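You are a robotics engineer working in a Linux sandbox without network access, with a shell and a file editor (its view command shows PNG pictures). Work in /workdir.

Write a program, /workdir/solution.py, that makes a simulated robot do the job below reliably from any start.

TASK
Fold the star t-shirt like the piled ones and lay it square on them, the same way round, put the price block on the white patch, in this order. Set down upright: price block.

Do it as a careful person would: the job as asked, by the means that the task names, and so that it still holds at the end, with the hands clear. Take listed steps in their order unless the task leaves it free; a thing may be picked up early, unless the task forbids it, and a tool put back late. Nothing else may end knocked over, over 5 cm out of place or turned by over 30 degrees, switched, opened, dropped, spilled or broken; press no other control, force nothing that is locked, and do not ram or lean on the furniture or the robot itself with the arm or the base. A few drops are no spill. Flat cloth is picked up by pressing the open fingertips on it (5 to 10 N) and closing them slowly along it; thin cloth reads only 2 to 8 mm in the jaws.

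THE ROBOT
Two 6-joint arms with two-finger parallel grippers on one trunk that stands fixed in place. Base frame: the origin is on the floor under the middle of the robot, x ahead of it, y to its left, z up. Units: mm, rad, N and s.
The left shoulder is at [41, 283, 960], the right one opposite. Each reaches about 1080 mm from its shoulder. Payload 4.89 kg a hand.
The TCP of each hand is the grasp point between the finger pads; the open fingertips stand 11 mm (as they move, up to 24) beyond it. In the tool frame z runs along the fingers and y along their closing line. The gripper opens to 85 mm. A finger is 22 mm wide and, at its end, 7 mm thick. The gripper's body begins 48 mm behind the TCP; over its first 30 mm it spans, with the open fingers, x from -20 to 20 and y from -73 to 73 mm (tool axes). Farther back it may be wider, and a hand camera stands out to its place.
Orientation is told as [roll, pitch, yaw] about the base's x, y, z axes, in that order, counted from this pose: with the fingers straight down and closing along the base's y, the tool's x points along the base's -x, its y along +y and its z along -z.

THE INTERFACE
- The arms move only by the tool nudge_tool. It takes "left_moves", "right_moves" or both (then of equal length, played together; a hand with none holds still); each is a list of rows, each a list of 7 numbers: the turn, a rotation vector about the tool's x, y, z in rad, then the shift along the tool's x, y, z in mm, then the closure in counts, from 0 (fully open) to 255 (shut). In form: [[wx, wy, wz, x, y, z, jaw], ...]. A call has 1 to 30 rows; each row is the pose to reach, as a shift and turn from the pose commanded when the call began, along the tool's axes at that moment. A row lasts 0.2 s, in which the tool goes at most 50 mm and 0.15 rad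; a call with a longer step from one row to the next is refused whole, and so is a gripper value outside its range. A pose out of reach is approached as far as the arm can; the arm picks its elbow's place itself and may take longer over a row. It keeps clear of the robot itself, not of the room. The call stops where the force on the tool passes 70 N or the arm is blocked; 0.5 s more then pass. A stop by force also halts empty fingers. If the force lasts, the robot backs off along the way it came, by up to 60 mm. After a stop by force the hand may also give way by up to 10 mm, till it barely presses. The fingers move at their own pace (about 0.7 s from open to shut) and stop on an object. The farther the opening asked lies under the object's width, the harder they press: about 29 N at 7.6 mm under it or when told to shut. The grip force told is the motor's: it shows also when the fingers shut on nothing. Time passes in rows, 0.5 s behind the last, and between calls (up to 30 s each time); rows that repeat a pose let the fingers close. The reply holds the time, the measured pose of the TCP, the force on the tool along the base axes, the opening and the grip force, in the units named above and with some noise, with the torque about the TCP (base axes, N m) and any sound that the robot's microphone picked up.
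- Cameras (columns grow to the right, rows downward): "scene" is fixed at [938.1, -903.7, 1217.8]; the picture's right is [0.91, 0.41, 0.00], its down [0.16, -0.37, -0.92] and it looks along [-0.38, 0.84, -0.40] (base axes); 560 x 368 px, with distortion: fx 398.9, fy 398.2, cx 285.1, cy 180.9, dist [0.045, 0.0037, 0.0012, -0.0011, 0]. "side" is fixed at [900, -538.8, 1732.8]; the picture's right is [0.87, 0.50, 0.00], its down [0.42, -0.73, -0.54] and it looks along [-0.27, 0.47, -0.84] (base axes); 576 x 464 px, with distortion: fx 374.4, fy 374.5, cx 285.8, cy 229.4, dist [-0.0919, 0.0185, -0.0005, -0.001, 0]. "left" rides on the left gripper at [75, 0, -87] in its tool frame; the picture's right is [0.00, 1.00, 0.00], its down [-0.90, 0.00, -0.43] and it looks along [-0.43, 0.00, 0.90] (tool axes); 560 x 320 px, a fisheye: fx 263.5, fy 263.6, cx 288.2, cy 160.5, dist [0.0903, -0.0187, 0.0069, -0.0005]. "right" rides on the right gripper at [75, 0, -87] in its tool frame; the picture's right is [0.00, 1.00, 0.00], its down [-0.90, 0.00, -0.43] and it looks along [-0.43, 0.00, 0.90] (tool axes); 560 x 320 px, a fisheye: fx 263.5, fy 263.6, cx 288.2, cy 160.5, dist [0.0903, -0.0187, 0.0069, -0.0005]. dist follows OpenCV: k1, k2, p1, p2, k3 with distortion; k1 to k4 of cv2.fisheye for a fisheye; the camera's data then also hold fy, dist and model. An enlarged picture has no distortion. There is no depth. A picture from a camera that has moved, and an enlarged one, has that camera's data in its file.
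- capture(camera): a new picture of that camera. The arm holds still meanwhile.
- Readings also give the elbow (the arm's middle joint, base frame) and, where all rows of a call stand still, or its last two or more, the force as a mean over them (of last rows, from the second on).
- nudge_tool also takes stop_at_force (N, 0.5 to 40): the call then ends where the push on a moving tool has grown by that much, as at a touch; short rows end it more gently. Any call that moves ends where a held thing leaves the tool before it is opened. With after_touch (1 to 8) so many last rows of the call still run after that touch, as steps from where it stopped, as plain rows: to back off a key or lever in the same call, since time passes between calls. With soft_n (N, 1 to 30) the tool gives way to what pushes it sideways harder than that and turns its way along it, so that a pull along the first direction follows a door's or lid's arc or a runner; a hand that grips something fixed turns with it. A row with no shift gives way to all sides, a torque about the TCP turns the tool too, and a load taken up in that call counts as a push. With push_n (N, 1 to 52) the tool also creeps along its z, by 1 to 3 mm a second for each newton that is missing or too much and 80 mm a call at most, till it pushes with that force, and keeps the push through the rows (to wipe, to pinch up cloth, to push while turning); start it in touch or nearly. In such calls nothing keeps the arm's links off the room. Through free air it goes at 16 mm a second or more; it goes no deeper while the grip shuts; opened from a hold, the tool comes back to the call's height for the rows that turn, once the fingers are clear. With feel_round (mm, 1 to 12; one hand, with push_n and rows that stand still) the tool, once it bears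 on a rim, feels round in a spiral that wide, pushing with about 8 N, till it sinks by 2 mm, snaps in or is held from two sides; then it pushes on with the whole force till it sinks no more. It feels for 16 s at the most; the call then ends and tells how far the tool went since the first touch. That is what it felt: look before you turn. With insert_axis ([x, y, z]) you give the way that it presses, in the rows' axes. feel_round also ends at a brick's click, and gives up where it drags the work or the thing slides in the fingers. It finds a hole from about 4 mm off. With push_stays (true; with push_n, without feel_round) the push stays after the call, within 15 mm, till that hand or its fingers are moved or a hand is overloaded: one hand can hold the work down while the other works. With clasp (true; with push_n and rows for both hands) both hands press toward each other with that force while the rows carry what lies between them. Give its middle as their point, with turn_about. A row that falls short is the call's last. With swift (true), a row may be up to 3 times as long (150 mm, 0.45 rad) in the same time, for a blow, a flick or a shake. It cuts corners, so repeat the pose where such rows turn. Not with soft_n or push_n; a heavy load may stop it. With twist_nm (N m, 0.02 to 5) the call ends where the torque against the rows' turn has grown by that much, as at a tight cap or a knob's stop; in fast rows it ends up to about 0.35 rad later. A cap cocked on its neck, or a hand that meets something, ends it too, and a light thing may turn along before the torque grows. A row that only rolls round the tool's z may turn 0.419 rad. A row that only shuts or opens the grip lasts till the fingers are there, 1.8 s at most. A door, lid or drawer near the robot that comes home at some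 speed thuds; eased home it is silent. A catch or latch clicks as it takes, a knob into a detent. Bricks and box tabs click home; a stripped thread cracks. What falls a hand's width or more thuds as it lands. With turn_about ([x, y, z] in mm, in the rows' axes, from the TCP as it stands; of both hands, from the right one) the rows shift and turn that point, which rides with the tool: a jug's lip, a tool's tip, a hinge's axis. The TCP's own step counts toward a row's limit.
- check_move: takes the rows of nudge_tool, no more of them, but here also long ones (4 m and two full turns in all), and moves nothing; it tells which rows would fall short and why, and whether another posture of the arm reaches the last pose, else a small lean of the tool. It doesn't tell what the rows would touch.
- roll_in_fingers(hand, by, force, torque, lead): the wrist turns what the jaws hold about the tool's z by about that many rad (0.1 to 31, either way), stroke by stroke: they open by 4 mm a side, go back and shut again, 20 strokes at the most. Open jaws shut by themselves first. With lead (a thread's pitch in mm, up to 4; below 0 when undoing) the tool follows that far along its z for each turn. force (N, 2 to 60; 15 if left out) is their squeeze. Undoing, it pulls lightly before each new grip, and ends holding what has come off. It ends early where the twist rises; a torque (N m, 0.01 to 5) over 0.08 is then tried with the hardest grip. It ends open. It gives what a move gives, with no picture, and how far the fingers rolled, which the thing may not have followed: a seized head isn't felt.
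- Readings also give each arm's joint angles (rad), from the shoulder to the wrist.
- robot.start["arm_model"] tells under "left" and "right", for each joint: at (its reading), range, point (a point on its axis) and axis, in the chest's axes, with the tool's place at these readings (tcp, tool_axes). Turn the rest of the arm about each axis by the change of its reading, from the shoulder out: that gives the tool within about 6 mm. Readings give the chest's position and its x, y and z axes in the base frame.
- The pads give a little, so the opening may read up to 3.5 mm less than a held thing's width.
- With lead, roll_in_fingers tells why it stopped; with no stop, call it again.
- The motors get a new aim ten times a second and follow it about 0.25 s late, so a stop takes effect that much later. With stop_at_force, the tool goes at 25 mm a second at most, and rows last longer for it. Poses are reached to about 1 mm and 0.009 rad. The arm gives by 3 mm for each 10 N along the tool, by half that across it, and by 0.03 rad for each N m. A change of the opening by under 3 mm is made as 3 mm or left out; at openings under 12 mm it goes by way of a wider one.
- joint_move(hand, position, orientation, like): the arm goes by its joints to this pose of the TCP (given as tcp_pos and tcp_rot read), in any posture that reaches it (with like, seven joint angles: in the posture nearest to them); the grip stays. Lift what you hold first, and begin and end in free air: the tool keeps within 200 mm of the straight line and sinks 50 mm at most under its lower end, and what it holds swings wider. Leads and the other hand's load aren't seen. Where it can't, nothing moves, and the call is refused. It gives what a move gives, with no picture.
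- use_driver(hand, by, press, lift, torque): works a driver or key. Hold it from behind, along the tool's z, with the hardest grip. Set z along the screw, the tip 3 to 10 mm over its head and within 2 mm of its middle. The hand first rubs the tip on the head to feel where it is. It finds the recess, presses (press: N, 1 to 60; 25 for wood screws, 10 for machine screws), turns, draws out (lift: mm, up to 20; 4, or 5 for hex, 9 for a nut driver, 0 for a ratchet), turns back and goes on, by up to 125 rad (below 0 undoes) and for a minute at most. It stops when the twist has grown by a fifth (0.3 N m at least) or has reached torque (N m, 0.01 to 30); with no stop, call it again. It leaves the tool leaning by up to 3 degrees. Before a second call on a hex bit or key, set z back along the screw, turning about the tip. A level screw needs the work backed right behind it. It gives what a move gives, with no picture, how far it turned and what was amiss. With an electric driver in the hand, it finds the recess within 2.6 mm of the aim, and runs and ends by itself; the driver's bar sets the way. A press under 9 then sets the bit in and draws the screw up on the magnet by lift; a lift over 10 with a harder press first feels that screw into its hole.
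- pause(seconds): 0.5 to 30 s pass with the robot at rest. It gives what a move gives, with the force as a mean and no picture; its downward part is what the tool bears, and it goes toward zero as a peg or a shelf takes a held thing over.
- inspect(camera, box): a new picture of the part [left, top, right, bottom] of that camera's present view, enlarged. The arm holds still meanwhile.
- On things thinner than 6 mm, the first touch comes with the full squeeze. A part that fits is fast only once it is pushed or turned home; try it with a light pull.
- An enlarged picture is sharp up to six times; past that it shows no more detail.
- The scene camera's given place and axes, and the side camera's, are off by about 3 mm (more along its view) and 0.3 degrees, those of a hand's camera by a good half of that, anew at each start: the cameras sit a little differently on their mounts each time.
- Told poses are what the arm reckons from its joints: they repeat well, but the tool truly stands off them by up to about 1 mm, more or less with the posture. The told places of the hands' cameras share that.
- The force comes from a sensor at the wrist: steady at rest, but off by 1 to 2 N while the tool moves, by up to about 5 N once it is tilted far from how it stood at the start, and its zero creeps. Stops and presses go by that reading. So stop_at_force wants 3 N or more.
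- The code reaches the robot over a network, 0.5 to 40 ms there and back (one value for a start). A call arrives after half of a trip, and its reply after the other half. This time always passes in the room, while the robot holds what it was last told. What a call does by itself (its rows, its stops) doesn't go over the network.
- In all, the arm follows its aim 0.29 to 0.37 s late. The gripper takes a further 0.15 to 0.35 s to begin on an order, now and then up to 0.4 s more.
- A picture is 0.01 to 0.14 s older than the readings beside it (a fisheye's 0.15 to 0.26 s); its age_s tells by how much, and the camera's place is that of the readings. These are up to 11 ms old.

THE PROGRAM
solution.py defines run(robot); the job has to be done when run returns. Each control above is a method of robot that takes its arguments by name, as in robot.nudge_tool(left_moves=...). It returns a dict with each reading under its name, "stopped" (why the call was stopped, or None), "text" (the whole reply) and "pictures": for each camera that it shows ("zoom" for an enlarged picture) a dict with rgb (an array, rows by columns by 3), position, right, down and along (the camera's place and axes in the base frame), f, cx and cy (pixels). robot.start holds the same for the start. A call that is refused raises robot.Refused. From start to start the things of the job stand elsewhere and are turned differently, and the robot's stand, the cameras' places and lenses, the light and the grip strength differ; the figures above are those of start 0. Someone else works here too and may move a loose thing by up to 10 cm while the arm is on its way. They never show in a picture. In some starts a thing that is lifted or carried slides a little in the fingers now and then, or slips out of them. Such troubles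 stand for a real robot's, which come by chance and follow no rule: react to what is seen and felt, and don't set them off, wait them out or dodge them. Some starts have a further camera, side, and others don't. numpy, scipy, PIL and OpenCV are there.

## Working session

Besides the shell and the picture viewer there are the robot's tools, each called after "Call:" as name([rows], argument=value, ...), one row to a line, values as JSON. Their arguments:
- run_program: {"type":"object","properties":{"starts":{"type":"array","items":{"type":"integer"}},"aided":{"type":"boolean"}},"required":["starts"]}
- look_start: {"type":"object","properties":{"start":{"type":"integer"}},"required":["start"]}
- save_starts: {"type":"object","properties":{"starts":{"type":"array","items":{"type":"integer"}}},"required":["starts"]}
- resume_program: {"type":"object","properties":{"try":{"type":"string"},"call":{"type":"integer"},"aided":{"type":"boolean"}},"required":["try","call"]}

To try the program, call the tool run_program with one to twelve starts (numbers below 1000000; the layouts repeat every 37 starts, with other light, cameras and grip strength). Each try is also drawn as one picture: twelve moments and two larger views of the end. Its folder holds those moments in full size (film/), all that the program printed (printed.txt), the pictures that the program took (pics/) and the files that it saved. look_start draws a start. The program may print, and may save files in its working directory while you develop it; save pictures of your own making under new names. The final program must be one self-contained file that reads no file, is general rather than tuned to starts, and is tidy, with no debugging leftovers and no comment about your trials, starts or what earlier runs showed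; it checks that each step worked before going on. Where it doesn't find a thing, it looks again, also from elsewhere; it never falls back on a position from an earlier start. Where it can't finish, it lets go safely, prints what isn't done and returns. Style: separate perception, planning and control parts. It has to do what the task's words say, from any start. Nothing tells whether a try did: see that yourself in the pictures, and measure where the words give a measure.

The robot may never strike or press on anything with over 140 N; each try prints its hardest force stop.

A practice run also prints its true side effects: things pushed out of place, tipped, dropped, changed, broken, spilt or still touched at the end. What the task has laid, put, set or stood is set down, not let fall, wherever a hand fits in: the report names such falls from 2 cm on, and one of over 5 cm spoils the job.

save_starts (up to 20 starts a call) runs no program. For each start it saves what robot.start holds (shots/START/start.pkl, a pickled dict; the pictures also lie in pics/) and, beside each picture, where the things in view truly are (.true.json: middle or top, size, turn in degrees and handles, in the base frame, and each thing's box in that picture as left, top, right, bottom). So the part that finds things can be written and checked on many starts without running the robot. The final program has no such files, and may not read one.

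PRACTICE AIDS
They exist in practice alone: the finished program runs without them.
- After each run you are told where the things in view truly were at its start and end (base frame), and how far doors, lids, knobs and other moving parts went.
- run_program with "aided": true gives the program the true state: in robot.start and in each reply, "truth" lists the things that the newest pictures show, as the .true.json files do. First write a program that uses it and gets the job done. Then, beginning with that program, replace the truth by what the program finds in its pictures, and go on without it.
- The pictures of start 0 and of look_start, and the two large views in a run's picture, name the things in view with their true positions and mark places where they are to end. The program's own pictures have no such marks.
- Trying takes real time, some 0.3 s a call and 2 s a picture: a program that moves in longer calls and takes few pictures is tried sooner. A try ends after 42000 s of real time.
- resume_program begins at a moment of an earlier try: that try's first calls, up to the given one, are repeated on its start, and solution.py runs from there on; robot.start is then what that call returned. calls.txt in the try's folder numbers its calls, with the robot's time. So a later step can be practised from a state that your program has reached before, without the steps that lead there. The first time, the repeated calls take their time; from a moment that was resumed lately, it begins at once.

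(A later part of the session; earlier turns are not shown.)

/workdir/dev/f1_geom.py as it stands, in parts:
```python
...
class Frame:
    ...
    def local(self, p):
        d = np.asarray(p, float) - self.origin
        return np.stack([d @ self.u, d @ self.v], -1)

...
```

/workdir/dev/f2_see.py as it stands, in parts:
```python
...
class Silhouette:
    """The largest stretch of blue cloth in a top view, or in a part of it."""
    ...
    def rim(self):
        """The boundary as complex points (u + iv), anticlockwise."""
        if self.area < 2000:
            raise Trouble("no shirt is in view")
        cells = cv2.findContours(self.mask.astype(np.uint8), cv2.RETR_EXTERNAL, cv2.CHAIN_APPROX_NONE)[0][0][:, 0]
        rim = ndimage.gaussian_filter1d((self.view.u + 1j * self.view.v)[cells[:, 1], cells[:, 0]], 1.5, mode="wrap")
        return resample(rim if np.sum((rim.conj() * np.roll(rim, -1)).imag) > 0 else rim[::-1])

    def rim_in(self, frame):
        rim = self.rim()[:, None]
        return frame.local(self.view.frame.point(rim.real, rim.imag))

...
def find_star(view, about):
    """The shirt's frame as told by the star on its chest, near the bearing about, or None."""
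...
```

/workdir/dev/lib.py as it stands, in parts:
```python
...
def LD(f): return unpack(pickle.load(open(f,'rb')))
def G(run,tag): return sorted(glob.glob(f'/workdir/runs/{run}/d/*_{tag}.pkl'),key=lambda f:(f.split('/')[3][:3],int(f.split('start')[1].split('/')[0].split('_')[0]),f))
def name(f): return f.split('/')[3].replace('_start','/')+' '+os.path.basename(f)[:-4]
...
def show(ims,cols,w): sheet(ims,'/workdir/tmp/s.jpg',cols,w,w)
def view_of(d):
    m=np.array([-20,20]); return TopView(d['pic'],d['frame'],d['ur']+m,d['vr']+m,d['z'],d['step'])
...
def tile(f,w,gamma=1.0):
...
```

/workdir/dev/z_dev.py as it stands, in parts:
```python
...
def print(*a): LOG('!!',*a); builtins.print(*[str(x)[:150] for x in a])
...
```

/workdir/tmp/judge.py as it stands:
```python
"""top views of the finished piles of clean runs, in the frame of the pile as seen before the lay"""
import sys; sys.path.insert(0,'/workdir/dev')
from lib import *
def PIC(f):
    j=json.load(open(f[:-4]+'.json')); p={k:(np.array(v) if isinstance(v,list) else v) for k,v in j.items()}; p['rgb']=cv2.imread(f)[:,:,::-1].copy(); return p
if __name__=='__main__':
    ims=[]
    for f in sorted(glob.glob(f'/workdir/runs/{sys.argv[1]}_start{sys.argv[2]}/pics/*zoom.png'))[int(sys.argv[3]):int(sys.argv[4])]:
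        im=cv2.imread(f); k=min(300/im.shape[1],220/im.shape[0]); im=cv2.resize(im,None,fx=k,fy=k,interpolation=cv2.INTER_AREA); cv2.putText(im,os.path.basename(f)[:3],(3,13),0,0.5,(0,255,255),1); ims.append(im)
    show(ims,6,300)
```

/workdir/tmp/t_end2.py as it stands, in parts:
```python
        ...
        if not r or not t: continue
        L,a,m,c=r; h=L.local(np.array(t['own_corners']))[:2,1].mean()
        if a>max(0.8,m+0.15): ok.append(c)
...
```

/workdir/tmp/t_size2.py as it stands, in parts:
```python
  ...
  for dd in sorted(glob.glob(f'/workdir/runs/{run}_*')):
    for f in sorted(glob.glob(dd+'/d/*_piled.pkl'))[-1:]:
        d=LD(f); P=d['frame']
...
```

Call:
run_program(starts=[3792,3829], aided=true)

```text
start 3792: the program ran to its end; ended at 329 s after 227 calls; force stops 0; side effects: none; picture: runs/038_start3792/film.png
truly, at the start (base frame, mm): blue star t-shirt middle [857.0, 565.0, 778.0], its own corners (two of the hem, then the upper outer ends) [[789.0, 557.0, 746.0], [845.0, 563.0, 745.0], [897.0, 476.0, 745.0], [788.0, 639.0, 749.0]], the middle of its top edge [946.0, 572.0, 745.0], 21% lying open; price block middle [809.0, -322.0, 755.0], turned 96.0 degrees; white patch top [761.0, -102.0, 748.0], turned -90.0 degrees; white tub middle [851.0, 561.0, 780.0], turned -83.0 degrees; black stall board middle [898.0, -103.0, 744.0], turned -90.0 degrees
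truly, at the end (base frame, mm): blue star t-shirt middle [932.0, -111.0, 803.0], its own corners (two of the hem, then the upper outer ends) [[1061.0, -82.0, 768.0], [1029.0, -125.0, 791.0], [940.0, -171.0, 797.0], [961.0, -115.0, 792.0]], the middle of its top edge [1025.0, -104.0, 806.0], 28% lying open; price block middle [759.0, -106.0, 763.0], turned 89.0 degrees; white patch top [759.0, -105.0, 748.0], turned -91.0 degrees; white tub middle [853.0, 560.0, 780.0], turned -82.0 degrees; folded blue t-shirt middle [931.0, -112.0, 779.0], turned -89.0 degrees; black stall board middle [897.0, -107.0, 744.0], turned -91.0 degrees; folded blue t-shirt middle [942.0, -108.0, 758.0], turned -92.0 degrees; purple dotty washi roll middle [869.0, -528.0, 747.0], turned -48.0 degrees

start 3829: the program ran to its end; ended at 322 s after 226 calls; force stops 0; side effects: none; picture: runs/038_start3829/film.png
truly, at the start (base frame, mm): blue star t-shirt middle [857.0, 565.0, 778.0], its own corners (two of the hem, then the upper outer ends) [[789.0, 557.0, 746.0], [845.0, 563.0, 745.0], [897.0, 476.0, 745.0], [788.0, 639.0, 749.0]], the middle of its top edge [946.0, 572.0, 745.0], 21% lying open; price block middle [809.0, -322.0, 755.0], turned 96.0 degrees; white patch top [761.0, -102.0, 748.0], turned -90.0 degrees; white tub middle [851.0, 561.0, 780.0], turned -83.0 degrees; black stall board middle [898.0, -103.0, 744.0], turned -90.0 degrees
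truly, at the end (base frame, mm): blue star t-shirt middle [919.0, -112.0, 801.0], its own corners (two of the hem, then the upper outer ends) [[1032.0, -88.0, 792.0], [988.0, -179.0, 803.0], [926.0, -84.0, 808.0], [968.0, -136.0, 790.0]], the middle of its top edge [1018.0, -106.0, 804.0], 28% lying open; price block middle [756.0, -102.0, 763.0], turned 90.0 degrees; white patch top [758.0, -103.0, 748.0], turned -91.0 degrees; white tub middle [853.0, 560.0, 780.0], turned -83.0 degrees; folded blue t-shirt middle [930.0, -110.0, 779.0], turned -89.0 degrees; black stall board middle [895.0, -105.0, 744.0], turned -91.0 degrees; folded blue t-shirt middle [940.0, -107.0, 758.0], turned -92.0 degrees; purple dotty washi roll middle [869.0, -528.0, 747.0], turned -48.0 degrees
```

```bash
cd /workdir; for r in runs/038_*; do echo == $r; grep -E "!!|PILED |half waist|flat hem|flat star|^pinch|   truth" $r/log.txt | cut -c1-260; done; python3 - <<'E'
import sys; sys.path.insert(0,'/workdir/dev')
from lib import *
ims=[]
for r in sorted(glob.glob('/workdir/runs/038_*')):
    for f in sorted(glob.glob(r+'/d/*.pkl')):
        if any(k in f for k in('lay_flat','double_up','lay_on_pile','piled','_end')): ims.append(tile(f,300))
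show(ims,6,300)
E
```

```text
== runs/038_start3792
   truth [[206, 417], [289, 593], [46, 510], [352, 138], [132, 262]] 0.68 top 81.0
flat star 1.14
pinch True {'right': 0.2}
   truth [[226, 606], [3, 559], [50, 330], [370, 340], [137, 221]] 0.76 top 53.0
flat hem -423.84 [array([-221.,  143.]), array([-221.        , -119.67729973])]
pinch True {'left': 0.15, 'right': 0.05}
   truth [[308, 264], [5, 291], [73, 362], [324, 386], [180, 289]] 0.46 top 35.0
   truth [[308, 264], [5, 291], [73, 362], [324, 386], [180, 289]] 0.46 top 35.0
half waist [-212.0, 0.4] top 8.99 end 0.4 b -175.07 186.87
pinch True {'left': 0.55, 'right': 0.0}
PILED 12.96 star [-5.7, -4.3] -1.69 rim [-109.0, -87.5] [115.0, 100.0]
PILED truth [[-102, -82], [109, -84], [142, 74], [-56, 83]] None top 42.39 neck [101.3, 6.7] own [[138, 27], [104, -15], [14, -59], [36, -3]] pile [([7.0, 0.0], -1), ([17.0, 3.0], -3)]
== runs/038_start3829
   truth [[128, 409], [299, 601], [27, 515], [325, 143], [105, 263]] 0.65 top 65.0
flat star 1.02
pinch True {'right': 0.1}
   truth [[259, 586], [-1, 593], [80, 268], [373, 289], [146, 177]] 0.84 top 29.0
flat hem -431.75 [array([-221.        ,  133.26689265]), array([-221.       , -122.3615887])]
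pinch True {'left': 0.15, 'right': 0.0}
   truth [[308, 282], [59, 322], [24, 355], [355, 389], [172, 288]] 0.48 top 33.0
   truth [[308, 282], [59, 322], [24, 355], [355, 389], [172, 288]] 0.48 top 33.0
half waist [-223.6, -10.5] top -2.8 end -10.54 b -184.11 208.8
pinch True {'left': 0.5, 'right': 0.0}
PILED 17.21 star [-9.4, 1.6] 0.68 rim [-112.0, -92.0] [99.2, 102.9]
PILED truth [[-101, 61], [-109, -81], [101, -89], [114, 91]] None top 32.37 neck [97.8, 3.4] own [[112, 22], [67, -69], [6, 27], [48, -26]] pile [([10.0, 1.0], 0), ([20.0, 4.0], -3)]
```

View /workdir/tmp/s.jpg

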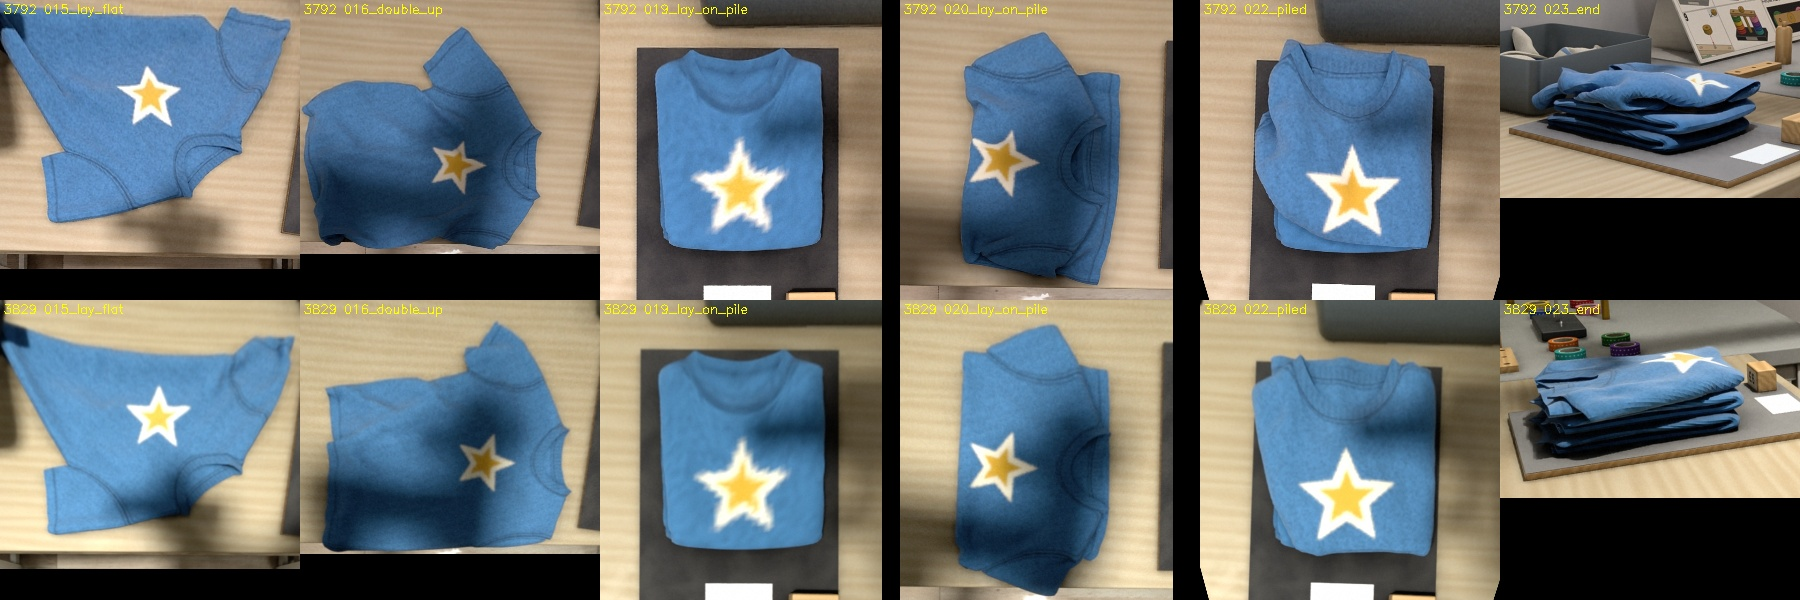

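```bash
cd /workdir; cat > tmp/t_qual.py <<'E'
import sys; sys.path.insert(0,'/workdir/dev')
from lib import *
rows=[]
for r in sorted(glob.glob('/workdir/runs/02[3-9]_*')+glob.glob('/workdir/runs/03*')):
    fs=sorted(glob.glob(r+'/d/*.pkl')); sp=db=None
    for f in fs:
        try:
            if f.endswith('double_up.pkl'): sp=f; db=None
            if f.endswith('lay_on_pile.pkl'):
                d=LD(f)
                if d['ur'][0]==0: db=f
            if f.endswith('piled.pkl') and sp and db:
                d=LD(f); t=d['truth']
                if not t: continue
                nxt=fs[fs.index(f)+1:fs.index(f)+6]
                if any(x.endswith('piled.pkl') for x in nxt): continue
                a=LD(sp); v=view_of(a); S=find_star(v,a['T'].angle-np.pi/2); sil=Silhouette(v); rim=sil.rim_in(S)
                far=np.linalg.norm(rim-[-440,159],axis=1).min(); hem=[rim[np.abs(rim[:,1]-w)<10,0].min() for w in(-90,0,90,130)]
                b=LD(db); v=view_of(b); S=find_star(v,b['T'].angle-np.pi/2); rim=Silhouette(v).rim_in(S)
                e=rim[(rim[:,0]<-185)&(np.abs(rim[:,1])<110)]; sl,w=np.polyfit(e[:,1],e[:,0],1)
                tops=[rim[np.abs(rim[:,1]-x)<8,0].max(initial=-99) for x in(-95,0,95,140)]
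                P=d['frame']; C=P.local(np.array(t['corners'])); O=P.local(np.array(t['own_corners'])); N=P.local(t['neck'])
                q={k:C[np.argmax(C@k)] for k in((-1,1),(-1,-1),(1,-1),(1,1))}
                rows.append((far,name(f)[:-6],np.round(hem).astype(int).tolist(),round(w),round(sl,2),np.round(tops).astype(int).tolist(),'hem-neck',np.round(O[:2,0]-N[0]).astype(int).tolist(),'nl',np.round(q[(-1,1)]).astype(int).tolist(),'top',round(t['top_z']-P.origin[2])))
        except Exception as e: print(name(f),e)
for r in sorted(rows,key=lambda r:r[0]): print(round(r[0]),*r[1:])
E
python3 tmp/t_qual.py
```

```text
9 032/3643 018 [-434, -433, -433, -435] -218 0.05 [-11, -4, -13, -43] hem-neck [-1, -3] nl [-107, 73] top 39
9 023/3441 028 [-437, -435, -439, -441] -221 -0.0 [3, 6, 1, -3] hem-neck [-13, -19] nl [-93, 111] top 39
12 032/3635 016 [-436, -438, -436, -435] -224 -0.05 [-4, -8, -20, -27] hem-neck [-19, 3] nl [-108, 78] top 33
13 025/3481 015 [-436, -435, -431, -428] -224 -0.05 [-6, -6, -18, -25] hem-neck [-24, -26] nl [-106, 50] top 48
13 025/3498 016 [-432, -431, -430, -433] -226 -0.02 [-9, -12, -19, -25] hem-neck [-12, -6] nl [-91, 79] top 51
14 032/3626 021 [-431, -433, -434, -437] -226 0.03 [-23, -19, -20, -28] hem-neck [-48, -23] nl [-125, 63] top 40
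14 027/3604 027 [-436, -433, -430, -427] -232 -0.05 [-18, -13, -20, -41] hem-neck [-38, -19] nl [-114, 61] top 45
14 026/3525 015 [-434, -433, -430, -428] -223 -0.04 [-6, -12, -21, -26] hem-neck [-52, -1] nl [-100, 97] top 52
15 023/3458 015 [-438, -436, -439, -435] -222 -0.06 [-13, -7, -18, -23] hem-neck [-28, -30] nl [-85, 104] top 37
15 026/3517 015 [-424, -424, -426, -426] -222 -0.05 [-5, -5, -15, -21] hem-neck [-13, -40] nl [-93, 65] top 55
16 032/3637 018 [-443, -441, -435, -431] -222 -0.03 [-2, 0, -10, -17] hem-neck [-10, -7] nl [-113, 54] top 42
16 026/3524 022 [-435, -434, -434, -436] -222 -0.04 [-4, -6, -13, -21] hem-neck [-48, -17] nl [-96, 93] top 50
16 026/3535 022 [-435, -434, -430, -426] -220 -0.01 [-9, -4, -11, -16] hem-neck [0, -20] nl [-78, 73] top 46
17 023/3441 015 [-435, -427, -429, -430] -219 -0.03 [1, 3, -10, -17] hem-neck [-37, -12] nl [-118, 109] top 36
18 025/3513 015 [-432, -422, -431, -435] -225 -0.05 [-9, -11, -20, -25] hem-neck [-13, -26] nl [-96, 69] top 48
18 023/3467 016 [-419, -431, -434, -438] -215 -0.04 [14, 16, 5, -3] hem-neck [15, -16] nl [-76, 102] top 37
20 025/3483 015 [-432, -434, -433, -435] -223 -0.02 [-9, -12, -17, -21] hem-neck [0, -34] nl [-96, 57] top 50
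20 025/3485 015 [-443, -436, -438, -435] -223 -0.04 [-9, -7, -15, -21] hem-neck [-5, -28] nl [-100, 66] top 45
20 027/3611 026 [-436, -434, -435, -434] -225 -0.03 [-25, -12, -19, -29] hem-neck [-35, -55] nl [-76, 103] top 36
21 032/3646 017 [-432, -433, -433, -429] -226 -0.04 [-4, -9, -16, -23] hem-neck [-25, -18] nl [-110, 54] top 39
21 032/3640 017 [-434, -434, -437, -431] -225 -0.05 [-10, -8, -16, -25] hem-neck [-5, -13] nl [-98, 53] top 36
22 032/3628 016 [-430, -429, -430, -426] -228 -0.0 [-25, -17, -23, -28] hem-neck [-19, -30] nl [-100, 42] top 40
22 023/3442 016 [-423, -430, -429, -431] -220 0.0 [-4, -2, -6, -11] hem-neck [3, -20] nl [-89, 110] top 33
23 025/3502 016 [-436, -432, -433, -425] -225 -0.03 [-9, -10, -19, -25] hem-neck [-9, -16] nl [-98, 50] top 50
25 025/3512 016 [-446, -433, -430, -437] -218 -0.08 [-4, -2, -13, -21] hem-neck [-20, -10] nl [-118, 72] top 47
25 023/3462 016 [-434, -431, -426, -424] -221 -0.04 [-6, -10, -17, -22] hem-neck [4, -35] nl [-77, 94] top 40
25 032/3629 017 [-428, -431, -429, -432] -225 -0.01 [-14, -7, -14, -22] hem-neck [-16, -24] nl [-114, 38] top 39
27 025/3491 015 [-441, -436, -438, -435] -221 -0.04 [-17, -9, -16, -21] hem-neck [-63, -42] nl [-88, 82] top 53
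28 023/3470 018 [-428, -432, -429, -433] -218 -0.03 [-17, -10, -14, -22] hem-neck [-84, -43] nl [-91, 97] top 56
32 026/3521 015 [-438, -434, -438, -437] -227 -0.01 [-13, -9, -15, -21] hem-neck [-86, -40] nl [-89, 73] top 50
34 026/3533 020 [-421, -418, -425, -422] -232 -0.05 [-32, -18, -39, -66] hem-neck [-90, -60] nl [-105, 76] top 50
34 038/3829 022 [-434, -429, -428, -432] -222 0.02 [-6, -4, -6, -9] hem-neck [14, -31] nl [-101, 61] top 32
35 023/3469 020 [-426, -422, -416, -411] -222 -0.04 [-21, 0, -18, -25] hem-neck [-86, -50] nl [-105, 100] top 37
35 023/3455 016 [-422, -438, -436, -438] -217 -0.04 [5, 10, -1, -9] hem-neck [-11, -37] nl [-85, 62] top 50
36 026/3527 024 [-430, -419, -434, -435] -217 -0.0 [1, 5, -1, -6] hem-neck [6, -2] nl [-89, 80] top 39
36 027/3592 026 [-428, -430, -428, -425] -223 -0.04 [-2, -5, -19, -28] hem-neck [-19, -4] nl [-87, 85] top 39
38 032/3647 017 [-431, -419, -426, -429] -218 0.02 [2, 9, 5, 0] hem-neck [22, 1] nl [-113, 55] top 35
41 023/3460 015 [-429, -429, -427, -424] -224 -0.03 [-11, -6, -16, -20] hem-neck [-26, -39] nl [-52, 121] top 39
43 023/3459 015 [-425, -418, -421, -420] -220 -0.08 [-4, -3, -15, -23] hem-neck [-8, -37] nl [-78, 106] top 41
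46 023/3459 030 [-419, -414, -407, -408] -222 0.06 [-24, -4, -14, -17] hem-neck [-74, -60] nl [-98, 111] top 40
50 027/3599 028 [-397, -413, -430, -391] -223 -0.08 [-4, -9, -23, -32] hem-neck [21, 23] nl [-91, 105] top 43
51 025/3507 016 [-411, -396, -425, -396] -216 -0.07 [12, 13, -3, -17] hem-neck [27, 15] nl [-102, 66] top 38
52 026/3564 025 [-437, -424, -417, -404] -210 -0.07 [14, 14, 4, -7] hem-neck [18, 5] nl [-96, 77] top 42
55 027/3596 038 [-430, -427, -422, -395] -227 -0.04 [-23, -19, -22, -41] hem-neck [-24, -26] nl [-106, 62] top 37
58 032/3659 022 [-402, -417, -393, -389] -229 -0.03 [-26, -21, -35, -59] hem-neck [-91, -40] nl [-131, 52] top 41
58 038/3792 022 [-405, -424, -428, -393] -209 0.03 [2, 9, 5, -8] hem-neck [36, 3] nl [-56, 83] top 42
67 025/3506 016 [-434, -416, -409, -385] -221 -0.03 [-8, -8, -17, -22] hem-neck [-41, -27] nl [-106, 111] top 38
```

```bash
cd /workdir/dev; ls -dlt --time-style=long-iso old*; for d in old*; do grep -h -A1 "^STROKE" $d/*plan.py 2>/dev/null | tr -d '\n' | sed "s/^/$d /"; echo; done; ls -dl --time-style=long-iso ../runs/0{23,25,26,27,32,35,37}_* | awk '{print $6,$7,$8}' | awk -F_ '!s[substr($1,length($1)-2)]++'; cd ..; grep -h "PILED truth" runs/032_*/log.txt runs/038_*/log.txt | cut -c1-110; sed -i 's/^show(ims,6,300)/show(ims,6,300)/' tmp/judge2.py; python3 tmp/judge2.py 035
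```

```text
drwxr-xr-x 2 agent agent 4096 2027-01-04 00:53 old9
drwxr-xr-x 2 agent agent 4096 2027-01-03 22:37 old8
drwxr-xr-x 2 agent agent 4096 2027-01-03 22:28 old7
drwxr-xr-x 2 agent agent 4096 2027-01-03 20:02 old6
drwxr-xr-x 2 agent agent 4096 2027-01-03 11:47 old5
drwxr-xr-x 2 agent agent 4096 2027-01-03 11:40 old4
drwxr-xr-x 2 agent agent 4096 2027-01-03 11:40 old3
drwxr-xr-x 2 agent agent 4096 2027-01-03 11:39 old2
drwxr-xr-x 2 agent agent 4096 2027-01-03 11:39 old1
old1 STROKE = {"left": [(-25, 335), (144, 168), (60, 110), (-20, 55), (-88, 24)],          "right": [(-40, 335), (129, 168), (60, 110), (-20, 55), (-72, 24)]}
old2 STROKE = {"left": [(-12, 335), (158, 168), (60, 110), (-20, 55), (-88, 24)],          "right": [(-37, 335), (132, 168), (60, 110), (-20, 55), (-72, 24)]}
old3 STROKE = {"left": [(0, 335), (170, 168), (68, 110), (-12, 55), (-80, 24)],          "right": [(-37, 335), (132, 168), (60, 110), (-20, 55), (-72, 24)]}
old4 STROKE = {"left": [(-8, 335), (162, 168), (64, 110), (-16, 55), (-84, 24)],          "right": [(-52, 335), (118, 168), (55, 110), (-20, 55), (-72, 24)]}
old5 STROKE = {"left": [(-8, 335), (162, 168), (64, 110), (-16, 55), (-84, 24)],          "right": [(-52, 335), (118, 168), (55, 110), (-20, 55), (-72, 24)]}
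old6 STROKE = {"left": [(-8, 335), (162, 168), (64, 110), (-16, 55), (-84, 24)],          "right": [(-52, 335), (118, 168), (55, 110), (-20, 55), (-72, 24)]}
old7 STROKE = {"left": [(-22, 328), (148, 161), (61, 97), (-10, 50), (-77, 24)],          "right": [(-66, 328), (104, 161), (53, 97), (-14, 50), (-65, 24)]}
old8 STROKE = {"left": [(-22, 328), (148, 161), (61, 97), (-10, 50), (-77, 24)],          "right": [(-66, 328), (104, 161), (53, 97), (-14, 50), (-65, 24)]}
old9 STROKE = {"left": [(-22, 328), (148, 161), (61, 97), (-10, 50), (-77, 24)],          "right": [(-66, 328), (104, 161), (53, 97), (-14, 50), (-65, 24)]}
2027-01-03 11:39 ../runs/023_start3441
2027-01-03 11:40 ../runs/025_start3481
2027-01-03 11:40 ../runs/026_start3515
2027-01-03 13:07 ../runs/027_start3589
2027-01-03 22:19 ../runs/032_start3626
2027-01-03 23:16 ../runs/035_start123595
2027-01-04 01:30 ../runs/037_start197775
PILED truth [[-125, 63], [-109, -87], [86, -78], [84, 92]] None top 39.73 neck [92.6, 17.6] own [[45, -38], [6
PILED truth [[-106, -82], [78, -101], [109, 72], [-100, 42]] None top 39.9 neck [108.8, 12.6] own [[90, -36], 
PILED truth [[-114, 38], [-104, -86], [81, -103], [107, 80]] None top 39.22 neck [101.6, 10.8] own [[86, -23],
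PILED truth [[-108, 78], [-101, -94], [95, -85], [86, 98]] None top 32.79 neck [96.5, 12.4] own [[77, -1], [99
PILED truth [[-113, 54], [-105, -77], [106, -76], [103, 80]] None top 41.93 neck [94.7, 16.6] own [[84, -24], 
PILED truth [[-98, 53], [-103, -82], [91, -94], [111, 80]] None top 35.95 neck [101.1, 4.9] own [[96, -33], [8
PILED truth [[-107, 73], [-107, -80], [98, -76], [116, 78]] None top 38.71 neck [91.5, 23.5] own [[91, -20], [
PILED truth [[-110, 54], [-101, -81], [102, -85], [109, 82]] None top 39.18 neck [110.0, 11.9] own [[85, -14],
PILED truth [[-113, 55], [-93, -87], [109, -68], [111, 74]] None top 35.47 neck [82.0, 21.1] own [[104, 4], [8
PILED truth [[-131, 52], [-110, -80], [85, -77], [101, 72]] None top 41.0 neck [102.9, 20.3] own [[12, -80], [
PILED truth [[-102, -82], [109, -84], [142, 74], [-56, 83]] None top 42.39 neck [101.3, 6.7] own [[138, 27], [
PILED truth [[-101, 61], [-109, -81], [101, -89], [114, 91]] None top 32.37 neck [97.8, 3.4] own [[112, 22], [
123595 15 pile [218. 181.] lo [-109. -102.] hi [129. 104.] size [238. 206.] w [172 188 196 203 204] star [-3.  2.] -1.4 print 0.9
982076 22 pile [217. 181.] lo [-108. -105.] hi [120.  99.] size [228. 204.] w [175 186 196 201 204] star [3. 2.] 1.2 print 1.02
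496593 16 pile [217. 180.] lo [-118.  -99.] hi [121. 100.] size [239. 199.] w [182 195 196 184 185] star [ 6. -2.] 1.1 print 0.99
93446 no lay
24223 25 pile [215. 178.] lo [-108. -102.] hi [125.  94.] size [233. 196.] w [172 179 187 189 190] star [ 7. -5.] -1.7 print 0.97
697015 9 pile [218. 180.] lo [-125.  -98.] hi [114. 100.] size [239. 198.] w [183 183 192 195 192] star [-1. -3.] 2.4 print 1.01
348146 13 pile [230. 200.] lo [-118. -100.] hi [121. 108.] size [239. 208.] w [185 186 202 207 207] star [-8. -1.] -2.0 print 0.96
841060 13 pile [215. 179.] lo [-121.  -99.] hi [111.  93.] size [232. 192.] w [184 185 189 185 184] star [-3. -1.] 2.0 print 1.06
435810 24 pile [216. 180.] lo [-113.  -96.] hi [131. 105.] size [244. 201.] w [190 194 195 198 201] star [-10.   6.] -0.1 print 1.0
666118 7 pile [219. 182.] lo [-122.  -95.] hi [122.  97.] size [244. 192.] w [175 188 188 181 183] star [-3.  0.] 0.6 print 0.99
958279 16 pile [217. 180.] lo [-124.  -99.] hi [108.  96.] size [232. 195.] w [181 184 190 195 193] star [-11.  -0.] 2.1 print 0.98
855031 35 pile [217. 180.] lo [-121.  -97.] hi [109.  96.] size [230. 193.] w [173 181 190 192 191] star [-11.   5.] 2.5 print 0.94
```

```bash
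cd /workdir; ls runs/023_start3459 runs/025_start3481; for d in old3 old4 old5 old6 old7; do echo "#### $d"; sed -n '/^def side_pinches/,/^def half_lay/p' dev/$d/f3_plan.py | grep -v '^$' | head -8; grep -n "choices = \|leans = \|back" dev/$d/f3_plan.py | head -5; done; python3 - <<'E'
import sys; sys.path.insert(0,'/workdir/dev')
from lib import *
ims=[]
for r in('023_*','025_*','032_*'):
    for f in G(r,'piled')[:9]: ims.append(tile(f,200))
show(ims,9,200)
E
```

```text
runs/023_start3459:
calls.txt
d
film.png
log.txt
printed.txt
solution.py

runs/025_start3481:
calls.txt
d
film.png
log.txt
printed.txt
solution.py
#### old3
def side_pinches(shirt, waist, shoulder=-26):
    """Where to take the doubled shirt at both ends of its right side fold; its waist fold lies at u = waist there."""
    return {"left": Pinch(shirt.point(waist + 20, SIDE_FOLD, 5), shirt.angle, 34, tilt=0.3, apart=1),
            "right": Pinch(shirt.point(shoulder, SIDE_FOLD, 5), shirt.angle + 0.55, 42, drop=2.5, apart=-1)}
def half_lay(arms, table, shirt, pinches, shift):
14:# while the loose side settles, then back to the right.
239:    def grips(frame, spots, share=0.0, back=0.0):
241:        return {"left": (frame.point(-half, *spots[0]), tool_frame(frame.angle, left.tilt * (1 - share) + back * share)),
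245:    def carry(back):
247:        steps = [grips(start.under(first + s * (last - first), s * swing), [(0, high)] * 2, s, back) for s in np.arange(1, 7) / 6]
#### old4
def side_pinches(shirt, waist, shoulder=-26):
    """Where to take the doubled shirt at both ends of its right side fold; its waist fold lies at u = waist there."""
    return {"left": Pinch(shirt.point(waist + 20, SIDE_FOLD, 5), shirt.angle, 34, tilt=0.3, apart=1),
            "right": Pinch(shirt.point(shoulder, SIDE_FOLD, 5), shirt.angle + 0.55, 42, drop=2.5, apart=-1)}
def half_lay(arms, table, shirt, pinches, shift):
14:# while the loose side settles, then back to the right.
239:    def grips(frame, spots, share=0.0, back=0.0):
241:        return {"left": (frame.point(-half, *spots[0]), tool_frame(frame.angle, left.tilt * (1 - share) + back * share)),
245:    def carry(back):
247:        steps = [grips(start.under(first + s * (last - first), s * swing), [(0, high)] * 2, s, back) for s in np.arange(1, 7) / 6]
#### old5
def side_pinches(shirt, waist, shoulder=-26):
    """Where to take the doubled shirt on its right side fold: next to the waist, at u = waist, and at u = shoulder."""
    return {"left": Pinch(shirt.point(waist + 20, SIDE_FOLD, 5), shirt.angle, 34, tilt=0.3, apart=1),
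            "right": Pinch(shirt.point(shoulder, SIDE_FOLD, 5), shirt.angle + 0.55, 42, drop=2.5, apart=-1)}
def half_lay(arms, table, shirt, pinches, shift):
14:# while the loose side settles, then back to the right.
241:    def grips(frame, spots, share=0.0, back=0.0):
243:        return {"left": (frame.point(-half, *spots[0]), tool_frame(frame.angle, left.tilt * (1 - share) + back * share)),
247:    def carry(back):
249:        steps = [grips(start.under(first + s * (last - first), s * swing), [(0, high)] * 2, s, back) for s in np.arange(1, 7) / 6]
#### old6
def side_pinches(shirt, waist, shoulder=-26):
    """Where to take the doubled shirt on its right side fold: next to the waist, at u = waist, and at u = shoulder."""
    return {"left": Pinch(shirt.point(waist + 20, SIDE_FOLD, 5), shirt.angle, 34, tilt=0.3, apart=1),
            "right": Pinch(shirt.point(shoulder, SIDE_FOLD, 5), shirt.angle + 0.55, 42, drop=2.5, apart=-1)}
def half_lay(arms, table, shirt, pinches, shift):
14:# while the loose side settles, then back to the right.
248:    def grips(frame, spots, share=0.0, back=0.0):
250:        return {"left": (frame.point(-half, *spots[0]), tool_frame(frame.angle, left.tilt * (1 - share) + back * share)),
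254:    def carry(back):
256:        steps = [grips(start.under(first + s * (last - first), s * swing), [(0, high)] * 2, s, back) for s in np.arange(1, 7) / 6]
#### old7
def side_pinches(shirt, waist, shoulder=-26, tilt=0.3):
    """Where to take the doubled shirt on its right side fold: next to the waist, at u = waist, and at u = shoulder."""
    return {"left": Pinch(shirt.point(waist + 20, SIDE_FOLD, 5), shirt.angle, 34, tilt=min(tilt, 0.6), apart=1),
            "right": Pinch(shirt.point(shoulder, SIDE_FOLD, 5), shirt.angle + 0.55, 42, drop=2.5, apart=-1)}
def stroke_tilt(arm, pile):
    """The tilt that the left hand needs over the pile. It pinches with that too, since tilting later would pleat the cloth."""
    return min(least_tilt(arm, pile.point(-87, STROKE["left"][-1][0]), pile.angle, 0.3) or 0.7, 0.7)
def half_lay(arms, table, shirt, pinches, shift):
14:# while the loose side settles, then back to the right.
156:    """The waypoint for shut fingers that lean back from a bearing, camera down, turned further if the reach needs it."""
271:    def grips(frame, spots, share=0.0, back=0.0):
273:        return {"left": (frame.point(-half, *spots[0]), tool_frame(frame.angle, left.tilt * (1 - share) + back * share)),
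277:    def carry(back):
```

View /workdir/tmp/s.jpg

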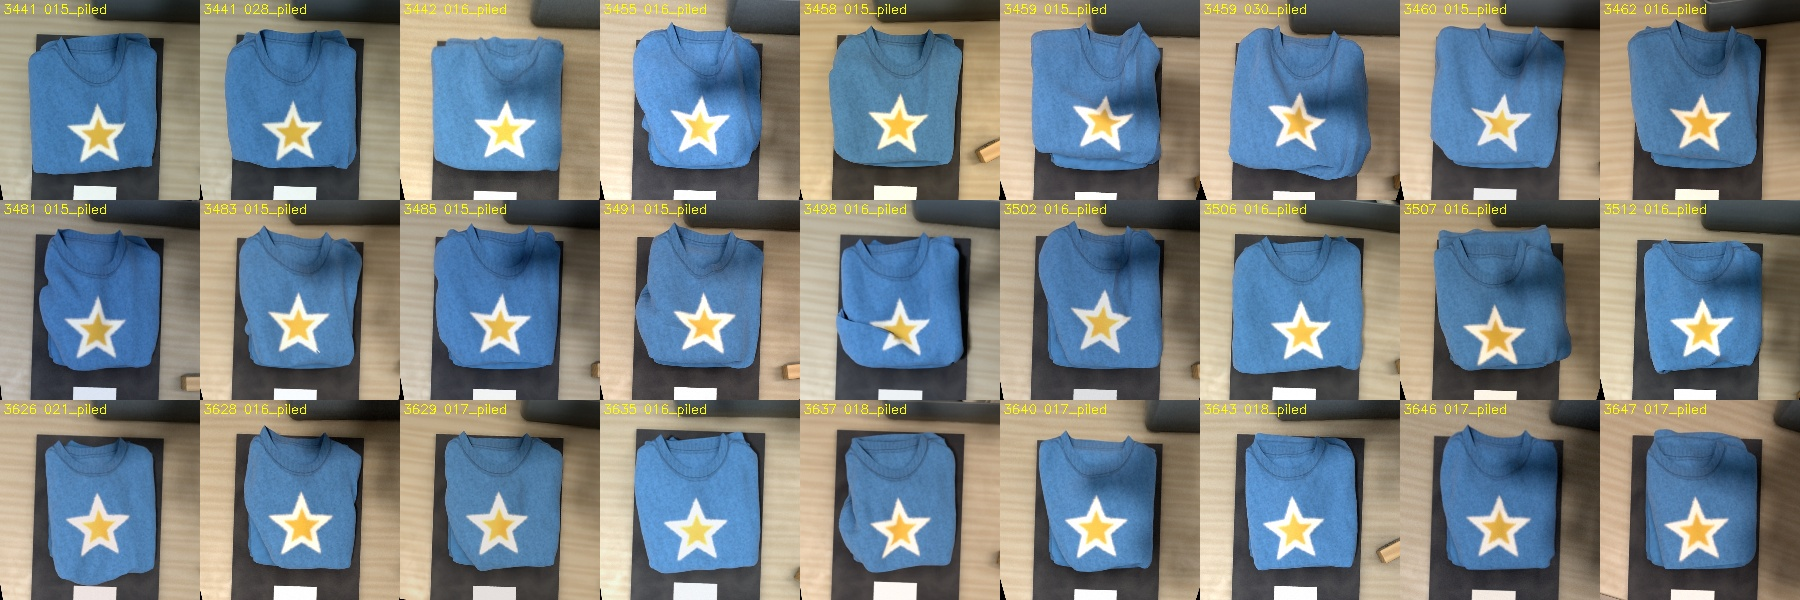

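```bash
cd /workdir; for r in 023 025 026 027 032 035; do f=$(ls runs/${r}_*/solution.py | head -1); echo $r $(grep -A1 "^STROKE" $f | tr -d '\n' | tr -s ' ') $(grep "^SIDE_FOLD" $f) $(grep -c smoothing $f); done
python3 - <<'E'
import glob,re,ast,numpy as np
for r in('023','025','026','027','032','038'):
    Q=[];N=[];A=[]
    for f in glob.glob(f'/workdir/runs/{r}_*/log.txt'):
        L=open(f).read().split('\n')
        for a,l in zip(L,L[1:]):
            if l.startswith('PILED truth') and 'inf' not in a and float(a.split()[1])<30:
                C=np.array(ast.literal_eval(l[12:l.index(']]')+2])); Q.append([C[np.argmax(C@k)] for k in((-1,1),(-1,-1),(1,-1),(1,1))]); N.append(ast.literal_eval(re.search(r'neck (\[.*?\])',l)[1])); A.append(float(re.search(r'\] (\S+) rim',a)[1]))
    print(r,len(Q),'nl nr fr fl',np.mean(Q,0).round().tolist(),'sd',np.std(Q,0)[:,1].round().tolist(),'neck',np.mean(N,0).round(),'ang',round(np.mean(A),1),round(np.std(A),1))
E
```

```text
023 STROKE = {"left": [(0, 335), (170, 168), (68, 110), (-12, 55), (-80, 24)], "right": [(-37, 335), (132, 168), (60, 110), (-20, 55), (-72, 24)]} SIDE_FOLD = -95.0 0
025 STROKE = {"left": [(-8, 335), (162, 168), (64, 110), (-16, 55), (-84, 24)], "right": [(-52, 335), (118, 168), (55, 110), (-20, 55), (-72, 24)]} SIDE_FOLD = -95.0 0
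026 STROKE = {"left": [(-8, 335), (162, 168), (64, 110), (-16, 55), (-84, 24)], "right": [(-52, 335), (118, 168), (55, 110), (-20, 55), (-72, 24)]} SIDE_FOLD = -95.0 0
027 STROKE = {"left": [(-8, 335), (162, 168), (64, 110), (-16, 55), (-84, 24)], "right": [(-52, 335), (118, 168), (55, 110), (-20, 55), (-72, 24)]} SIDE_FOLD = -95.0 2
032 STROKE = {"left": [(-22, 328), (148, 161), (61, 97), (-10, 50), (-77, 24)], "right": [(-66, 328), (104, 161), (53, 97), (-14, 50), (-65, 24)]} SIDE_FOLD = -88.0 2
035 STROKE = {"left": [(-22, 328), (148, 161), (61, 97), (-10, 50), (-77, 24)], "right": [(-66, 328), (104, 161), (53, 97), (-14, 50), (-65, 24)]} SIDE_FOLD = -88.0 2
023 11 nl nr fr fl [[-87.0, 103.0], [-104.0, -84.0], [103.0, -89.0], [117.0, 95.0]] sd [15.0, 7.0, 10.0, 5.0] neck [114.  -1.] ang -3.4 3.3
025 10 nl nr fr fl [[-100.0, 70.0], [-99.0, -89.0], [102.0, -86.0], [106.0, 86.0]] sd [17.0, 11.0, 8.0, 12.0] neck [106.   8.] ang -1.0 2.2
026 12 nl nr fr fl [[-92.0, 78.0], [-102.0, -92.0], [102.0, -88.0], [109.0, 84.0]] sd [9.0, 10.0, 9.0, 7.0] neck [104.   6.] ang -2.8 2.3
027 12 nl nr fr fl [[-93.0, 78.0], [-104.0, -88.0], [90.0, -92.0], [101.0, 77.0]] sd [16.0, 4.0, 11.0, 7.0] neck [102.   9.] ang -0.9 3.2
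032 10 nl nr fr fl [[-112.0, 56.0], [-104.0, -84.0], [93.0, -84.0], [104.0, 81.0]] sd [12.0, 5.0, 11.0, 8.0] neck [98. 15.] ang 2.1 1.9
038 2 nl nr fr fl [[-78.0, 72.0], [-106.0, -82.0], [105.0, -86.0], [128.0, 82.0]] sd [11.0, 0.0, 2.0, 8.0] neck [100.   5.] ang -0.5 1.2
```

```bash
cd /workdir; ex(){ sed -n '/^def side_pinches/,/^def half_lay/p;/^def pile_lay/,/^def [ns]/p;/    def lay_on_pile/,/    def [skp]/p' $1; }; diff <(ex runs/023_start3459/solution.py) <(ex runs/025_start3481/solution.py); echo ------; diff <(ex runs/025_start3481/solution.py) <(ex runs/032_start3626/solution.py) | cut -c1-170 | head -50; cat dev/x3.py; echo; cat dev/x4.py; ls runs | sed 's/_start/ /' | awk '$1>=24' | tr '\n' ' ' | cut -c1-2000
```

```text
------
1,3c1,3
< def side_pinches(shirt, waist, shoulder=-26):
<     """Where to take the doubled shirt at both ends of its right side fold; its waist fold lies at u = waist there."""
<     return {"left": Pinch(shirt.point(waist + 20, SIDE_FOLD, 5), shirt.angle, 34, tilt=0.3, apart=1),
---
> def side_pinches(shirt, waist, shoulder=-26, tilt=0.3):
>     """Where to take the doubled shirt on its right side fold: next to the waist, at u = waist, and at u = shoulder."""
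>     return {"left": Pinch(shirt.point(waist + 20, SIDE_FOLD, 5), shirt.angle, 34, tilt=min(tilt, 0.6), apart=1),
6a7,11
> def stroke_tilt(arm, pile):
>     """The tilt that the left hand needs over the pile. It pinches with that too, since tilting later would pleat the cloth."""
>     return min(least_tilt(arm, pile.point(-87, STROKE["left"][-1][0]), pile.angle, 0.3) or 0.7, 0.7)
> 
> 
13c18
<     goal = site.pile.at(shirt.local(start.origin)[0] - waist / 2 + 3, 0)
---
>     goal = site.pile.at(shirt.local(start.origin)[0] - waist / 2 + 5, 0)
29,30c34
<     back = min(least_tilt(arms["left"], goal.point(-half, stroke[-1, 0, 0]), goal.angle, 0.3) or 0.7, 0.7)
<     choices = (back, 0, 0.3), (0.3, 0.2, 0.3), (0.15, 0.35, 0.3), (0, 0.55, 0.4), (0, 0.8, 0.5)
---
>     choices = (stroke_tilt(arms["left"], site.pile), 0, 0.3), (0.3, 0.2, 0.3), (0.15, 0.35, 0.3), (0, 0.55, 0.4), (0, 0.8, 0.5)
35c39
< def needed_shift(arm, site):
---
> def smoothing(arm, pile):
40c44
<         for shoulder in (-26, -32, -32, -40):
---
>         for inset in (10, 18, 26, 26):
42c46
<             found, self.shoulder = find_waist_fold(rim), shirt.point(-45, 100)
---
>             found, self.regrip = find_doubled(rim), belly_grip(shirt, -190)
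45,46c49,51
<             slope, waist = found
<             pinches = side_pinches(shirt, waist + slope * SIDE_FOLD, shoulder)
---
>             waist, open_end = found
>             shoulder = np.clip(open_end - inset, -65, -16 - inset)
>             pinches = side_pinches(shirt, waist, shoulder, stroke_tilt(self.arms["left"], site.pile))
54c59
<         self.shoulder = None
---
>         self.regrip = None
63c68
<     def keep_one_hold(self):
---
>     def smooth(self):

def RESUMED(robot,s,run='027'):
    import glob
    st=pickle.load(open(f'/workdir/shots/{s%37}/start.pkl','rb'))
    for k in('arm_model','chest position'): robot.start.setdefault(k,st[k])
    job=Job(robot); _J[0]=job; rig=job.rig
    T=pickle.load(open(sorted(glob.glob(f'/workdir/runs/{run}_start{s}/d/*lay_flat.pkl'))[0],'rb'))['T']; job.site.table=Frame(T['origin'],T['angle'])
    for h in HANDS:
        if rig.gap(h)<10: rig.opening[h]=0
    return job
def PEEK(job,tag):
    rig,T=job.rig,job.site.table; a,b=rig.tip('left'),rig.tip('right'); robot=rig.robot
    pts=[p+d for p in(a+60*T.v,b-60*T.v) for d in(60*UP,-420*UP+80*T.u,-420*UP-80*T.u)]
    r=robot.capture(camera='scene'); v=r['pictures']['scene']; px=project(v,pts); size=np.array(v['rgb'].shape[1::-1])
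    t=next((t for t in r.get('truth') or [] if 'star' in t['name']),None)
    if t: LOG('PEEK',tag,np.round(np.c_[T.local(np.array(t['own_corners'])),np.array(t['own_corners'])[:,2]-740]).astype(int).tolist())
    low=np.clip(px.min(0)-10,0,size-30); high=np.clip(px.max(0)+10,low+30,size)
    SAVE('peek',pic=robot.inspect(camera='scene',box=[int(x) for x in(*low,*high)])['pictures']['zoom'])


def EXPERIMENT():
    global _run
    def _run(robot):
        job=RESUMED(robot,3589); rig,table,arms=job.rig,job.site.table,job.arms
        grips={"left":(rig.tip("left"),tool_frame(table.angle+1.0,-0.3)),"right":(rig.tip("right"),rig.aim['right'][1])}
        rots=lambda t:{"left": tool_frame(table.angle+2.0,-t), "right": tool_frame(table.angle + np.pi / 2)}
        lane,width,held,far=table.at(0,395),356,dist(grips["left"][0], grips["right"][0]) - 16,380
        raised = {h: (at_height(tip, table.origin[2] + 150), rot) for h, (tip, rot) in grips.items()}
        def way(steps): return {h:[lean(arms[h],*g[h],least*(h=='right')) for g,least in steps] for h in HANDS}
        rig.carry(way([(raised,0.2),(abreast(lane,far-60,400,held,rots(1.15)),0.5),(abreast(lane,far,400,width,rots(1.15)),0.6)]),240,rest=3); PEEK(job,'hang')
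        rig.carry(way([(abreast(lane,u,z,width,rots(t)),least) for u,z,least,t in((far,370,0.6,1.15),(100,70,0.4,0.95),(20,22,0.2,0.5))]))
        rig.let_go(HANDS,45); _STAGE[0]='double_up'
        job.locate_shirt((130,610),table.angle-np.pi/2)
025 3481 025 3482 025 3483 025 3485 025 3491 025 3496 025 3498 025 3502 025 3506 025 3507 025 3512 025 3513 026 3515 026 3517 026 3521 026 3524 026 3525 026 3526 026 3527 026 3531 026 3533 026 3535 026 3538 026 3564 027 3589 027 3592 027 3596 027 3599 027 3600 027 3604 027 3605 027 3606 027 3611 027 3612 027 3622 027 3624 028 3589 029 3589 030 3589 031 3589 032 3626 032 3627 032 3628 032 3629 032 3635 032 3637 032 3640 032 3643 032 3646 032 3647 032 3649 032 3659 033 3664 033 3675 033 3684 033 3697 034 3677 034 3692 034 3712 034 3734 035 123595 035 24223 035 348146 035 435810 035 496593 035 666118 035 697015 035 841060 035 855031 035 93446 035 958279 035 982076 036 3738 036 3758 036 3761 037 197775 037 198811 037 202409 037 300121 037 312892 037 374642 037 428131 037 634255 037 649257 037 680708 037 730136 037 90343 038 3792 038 3829 
```

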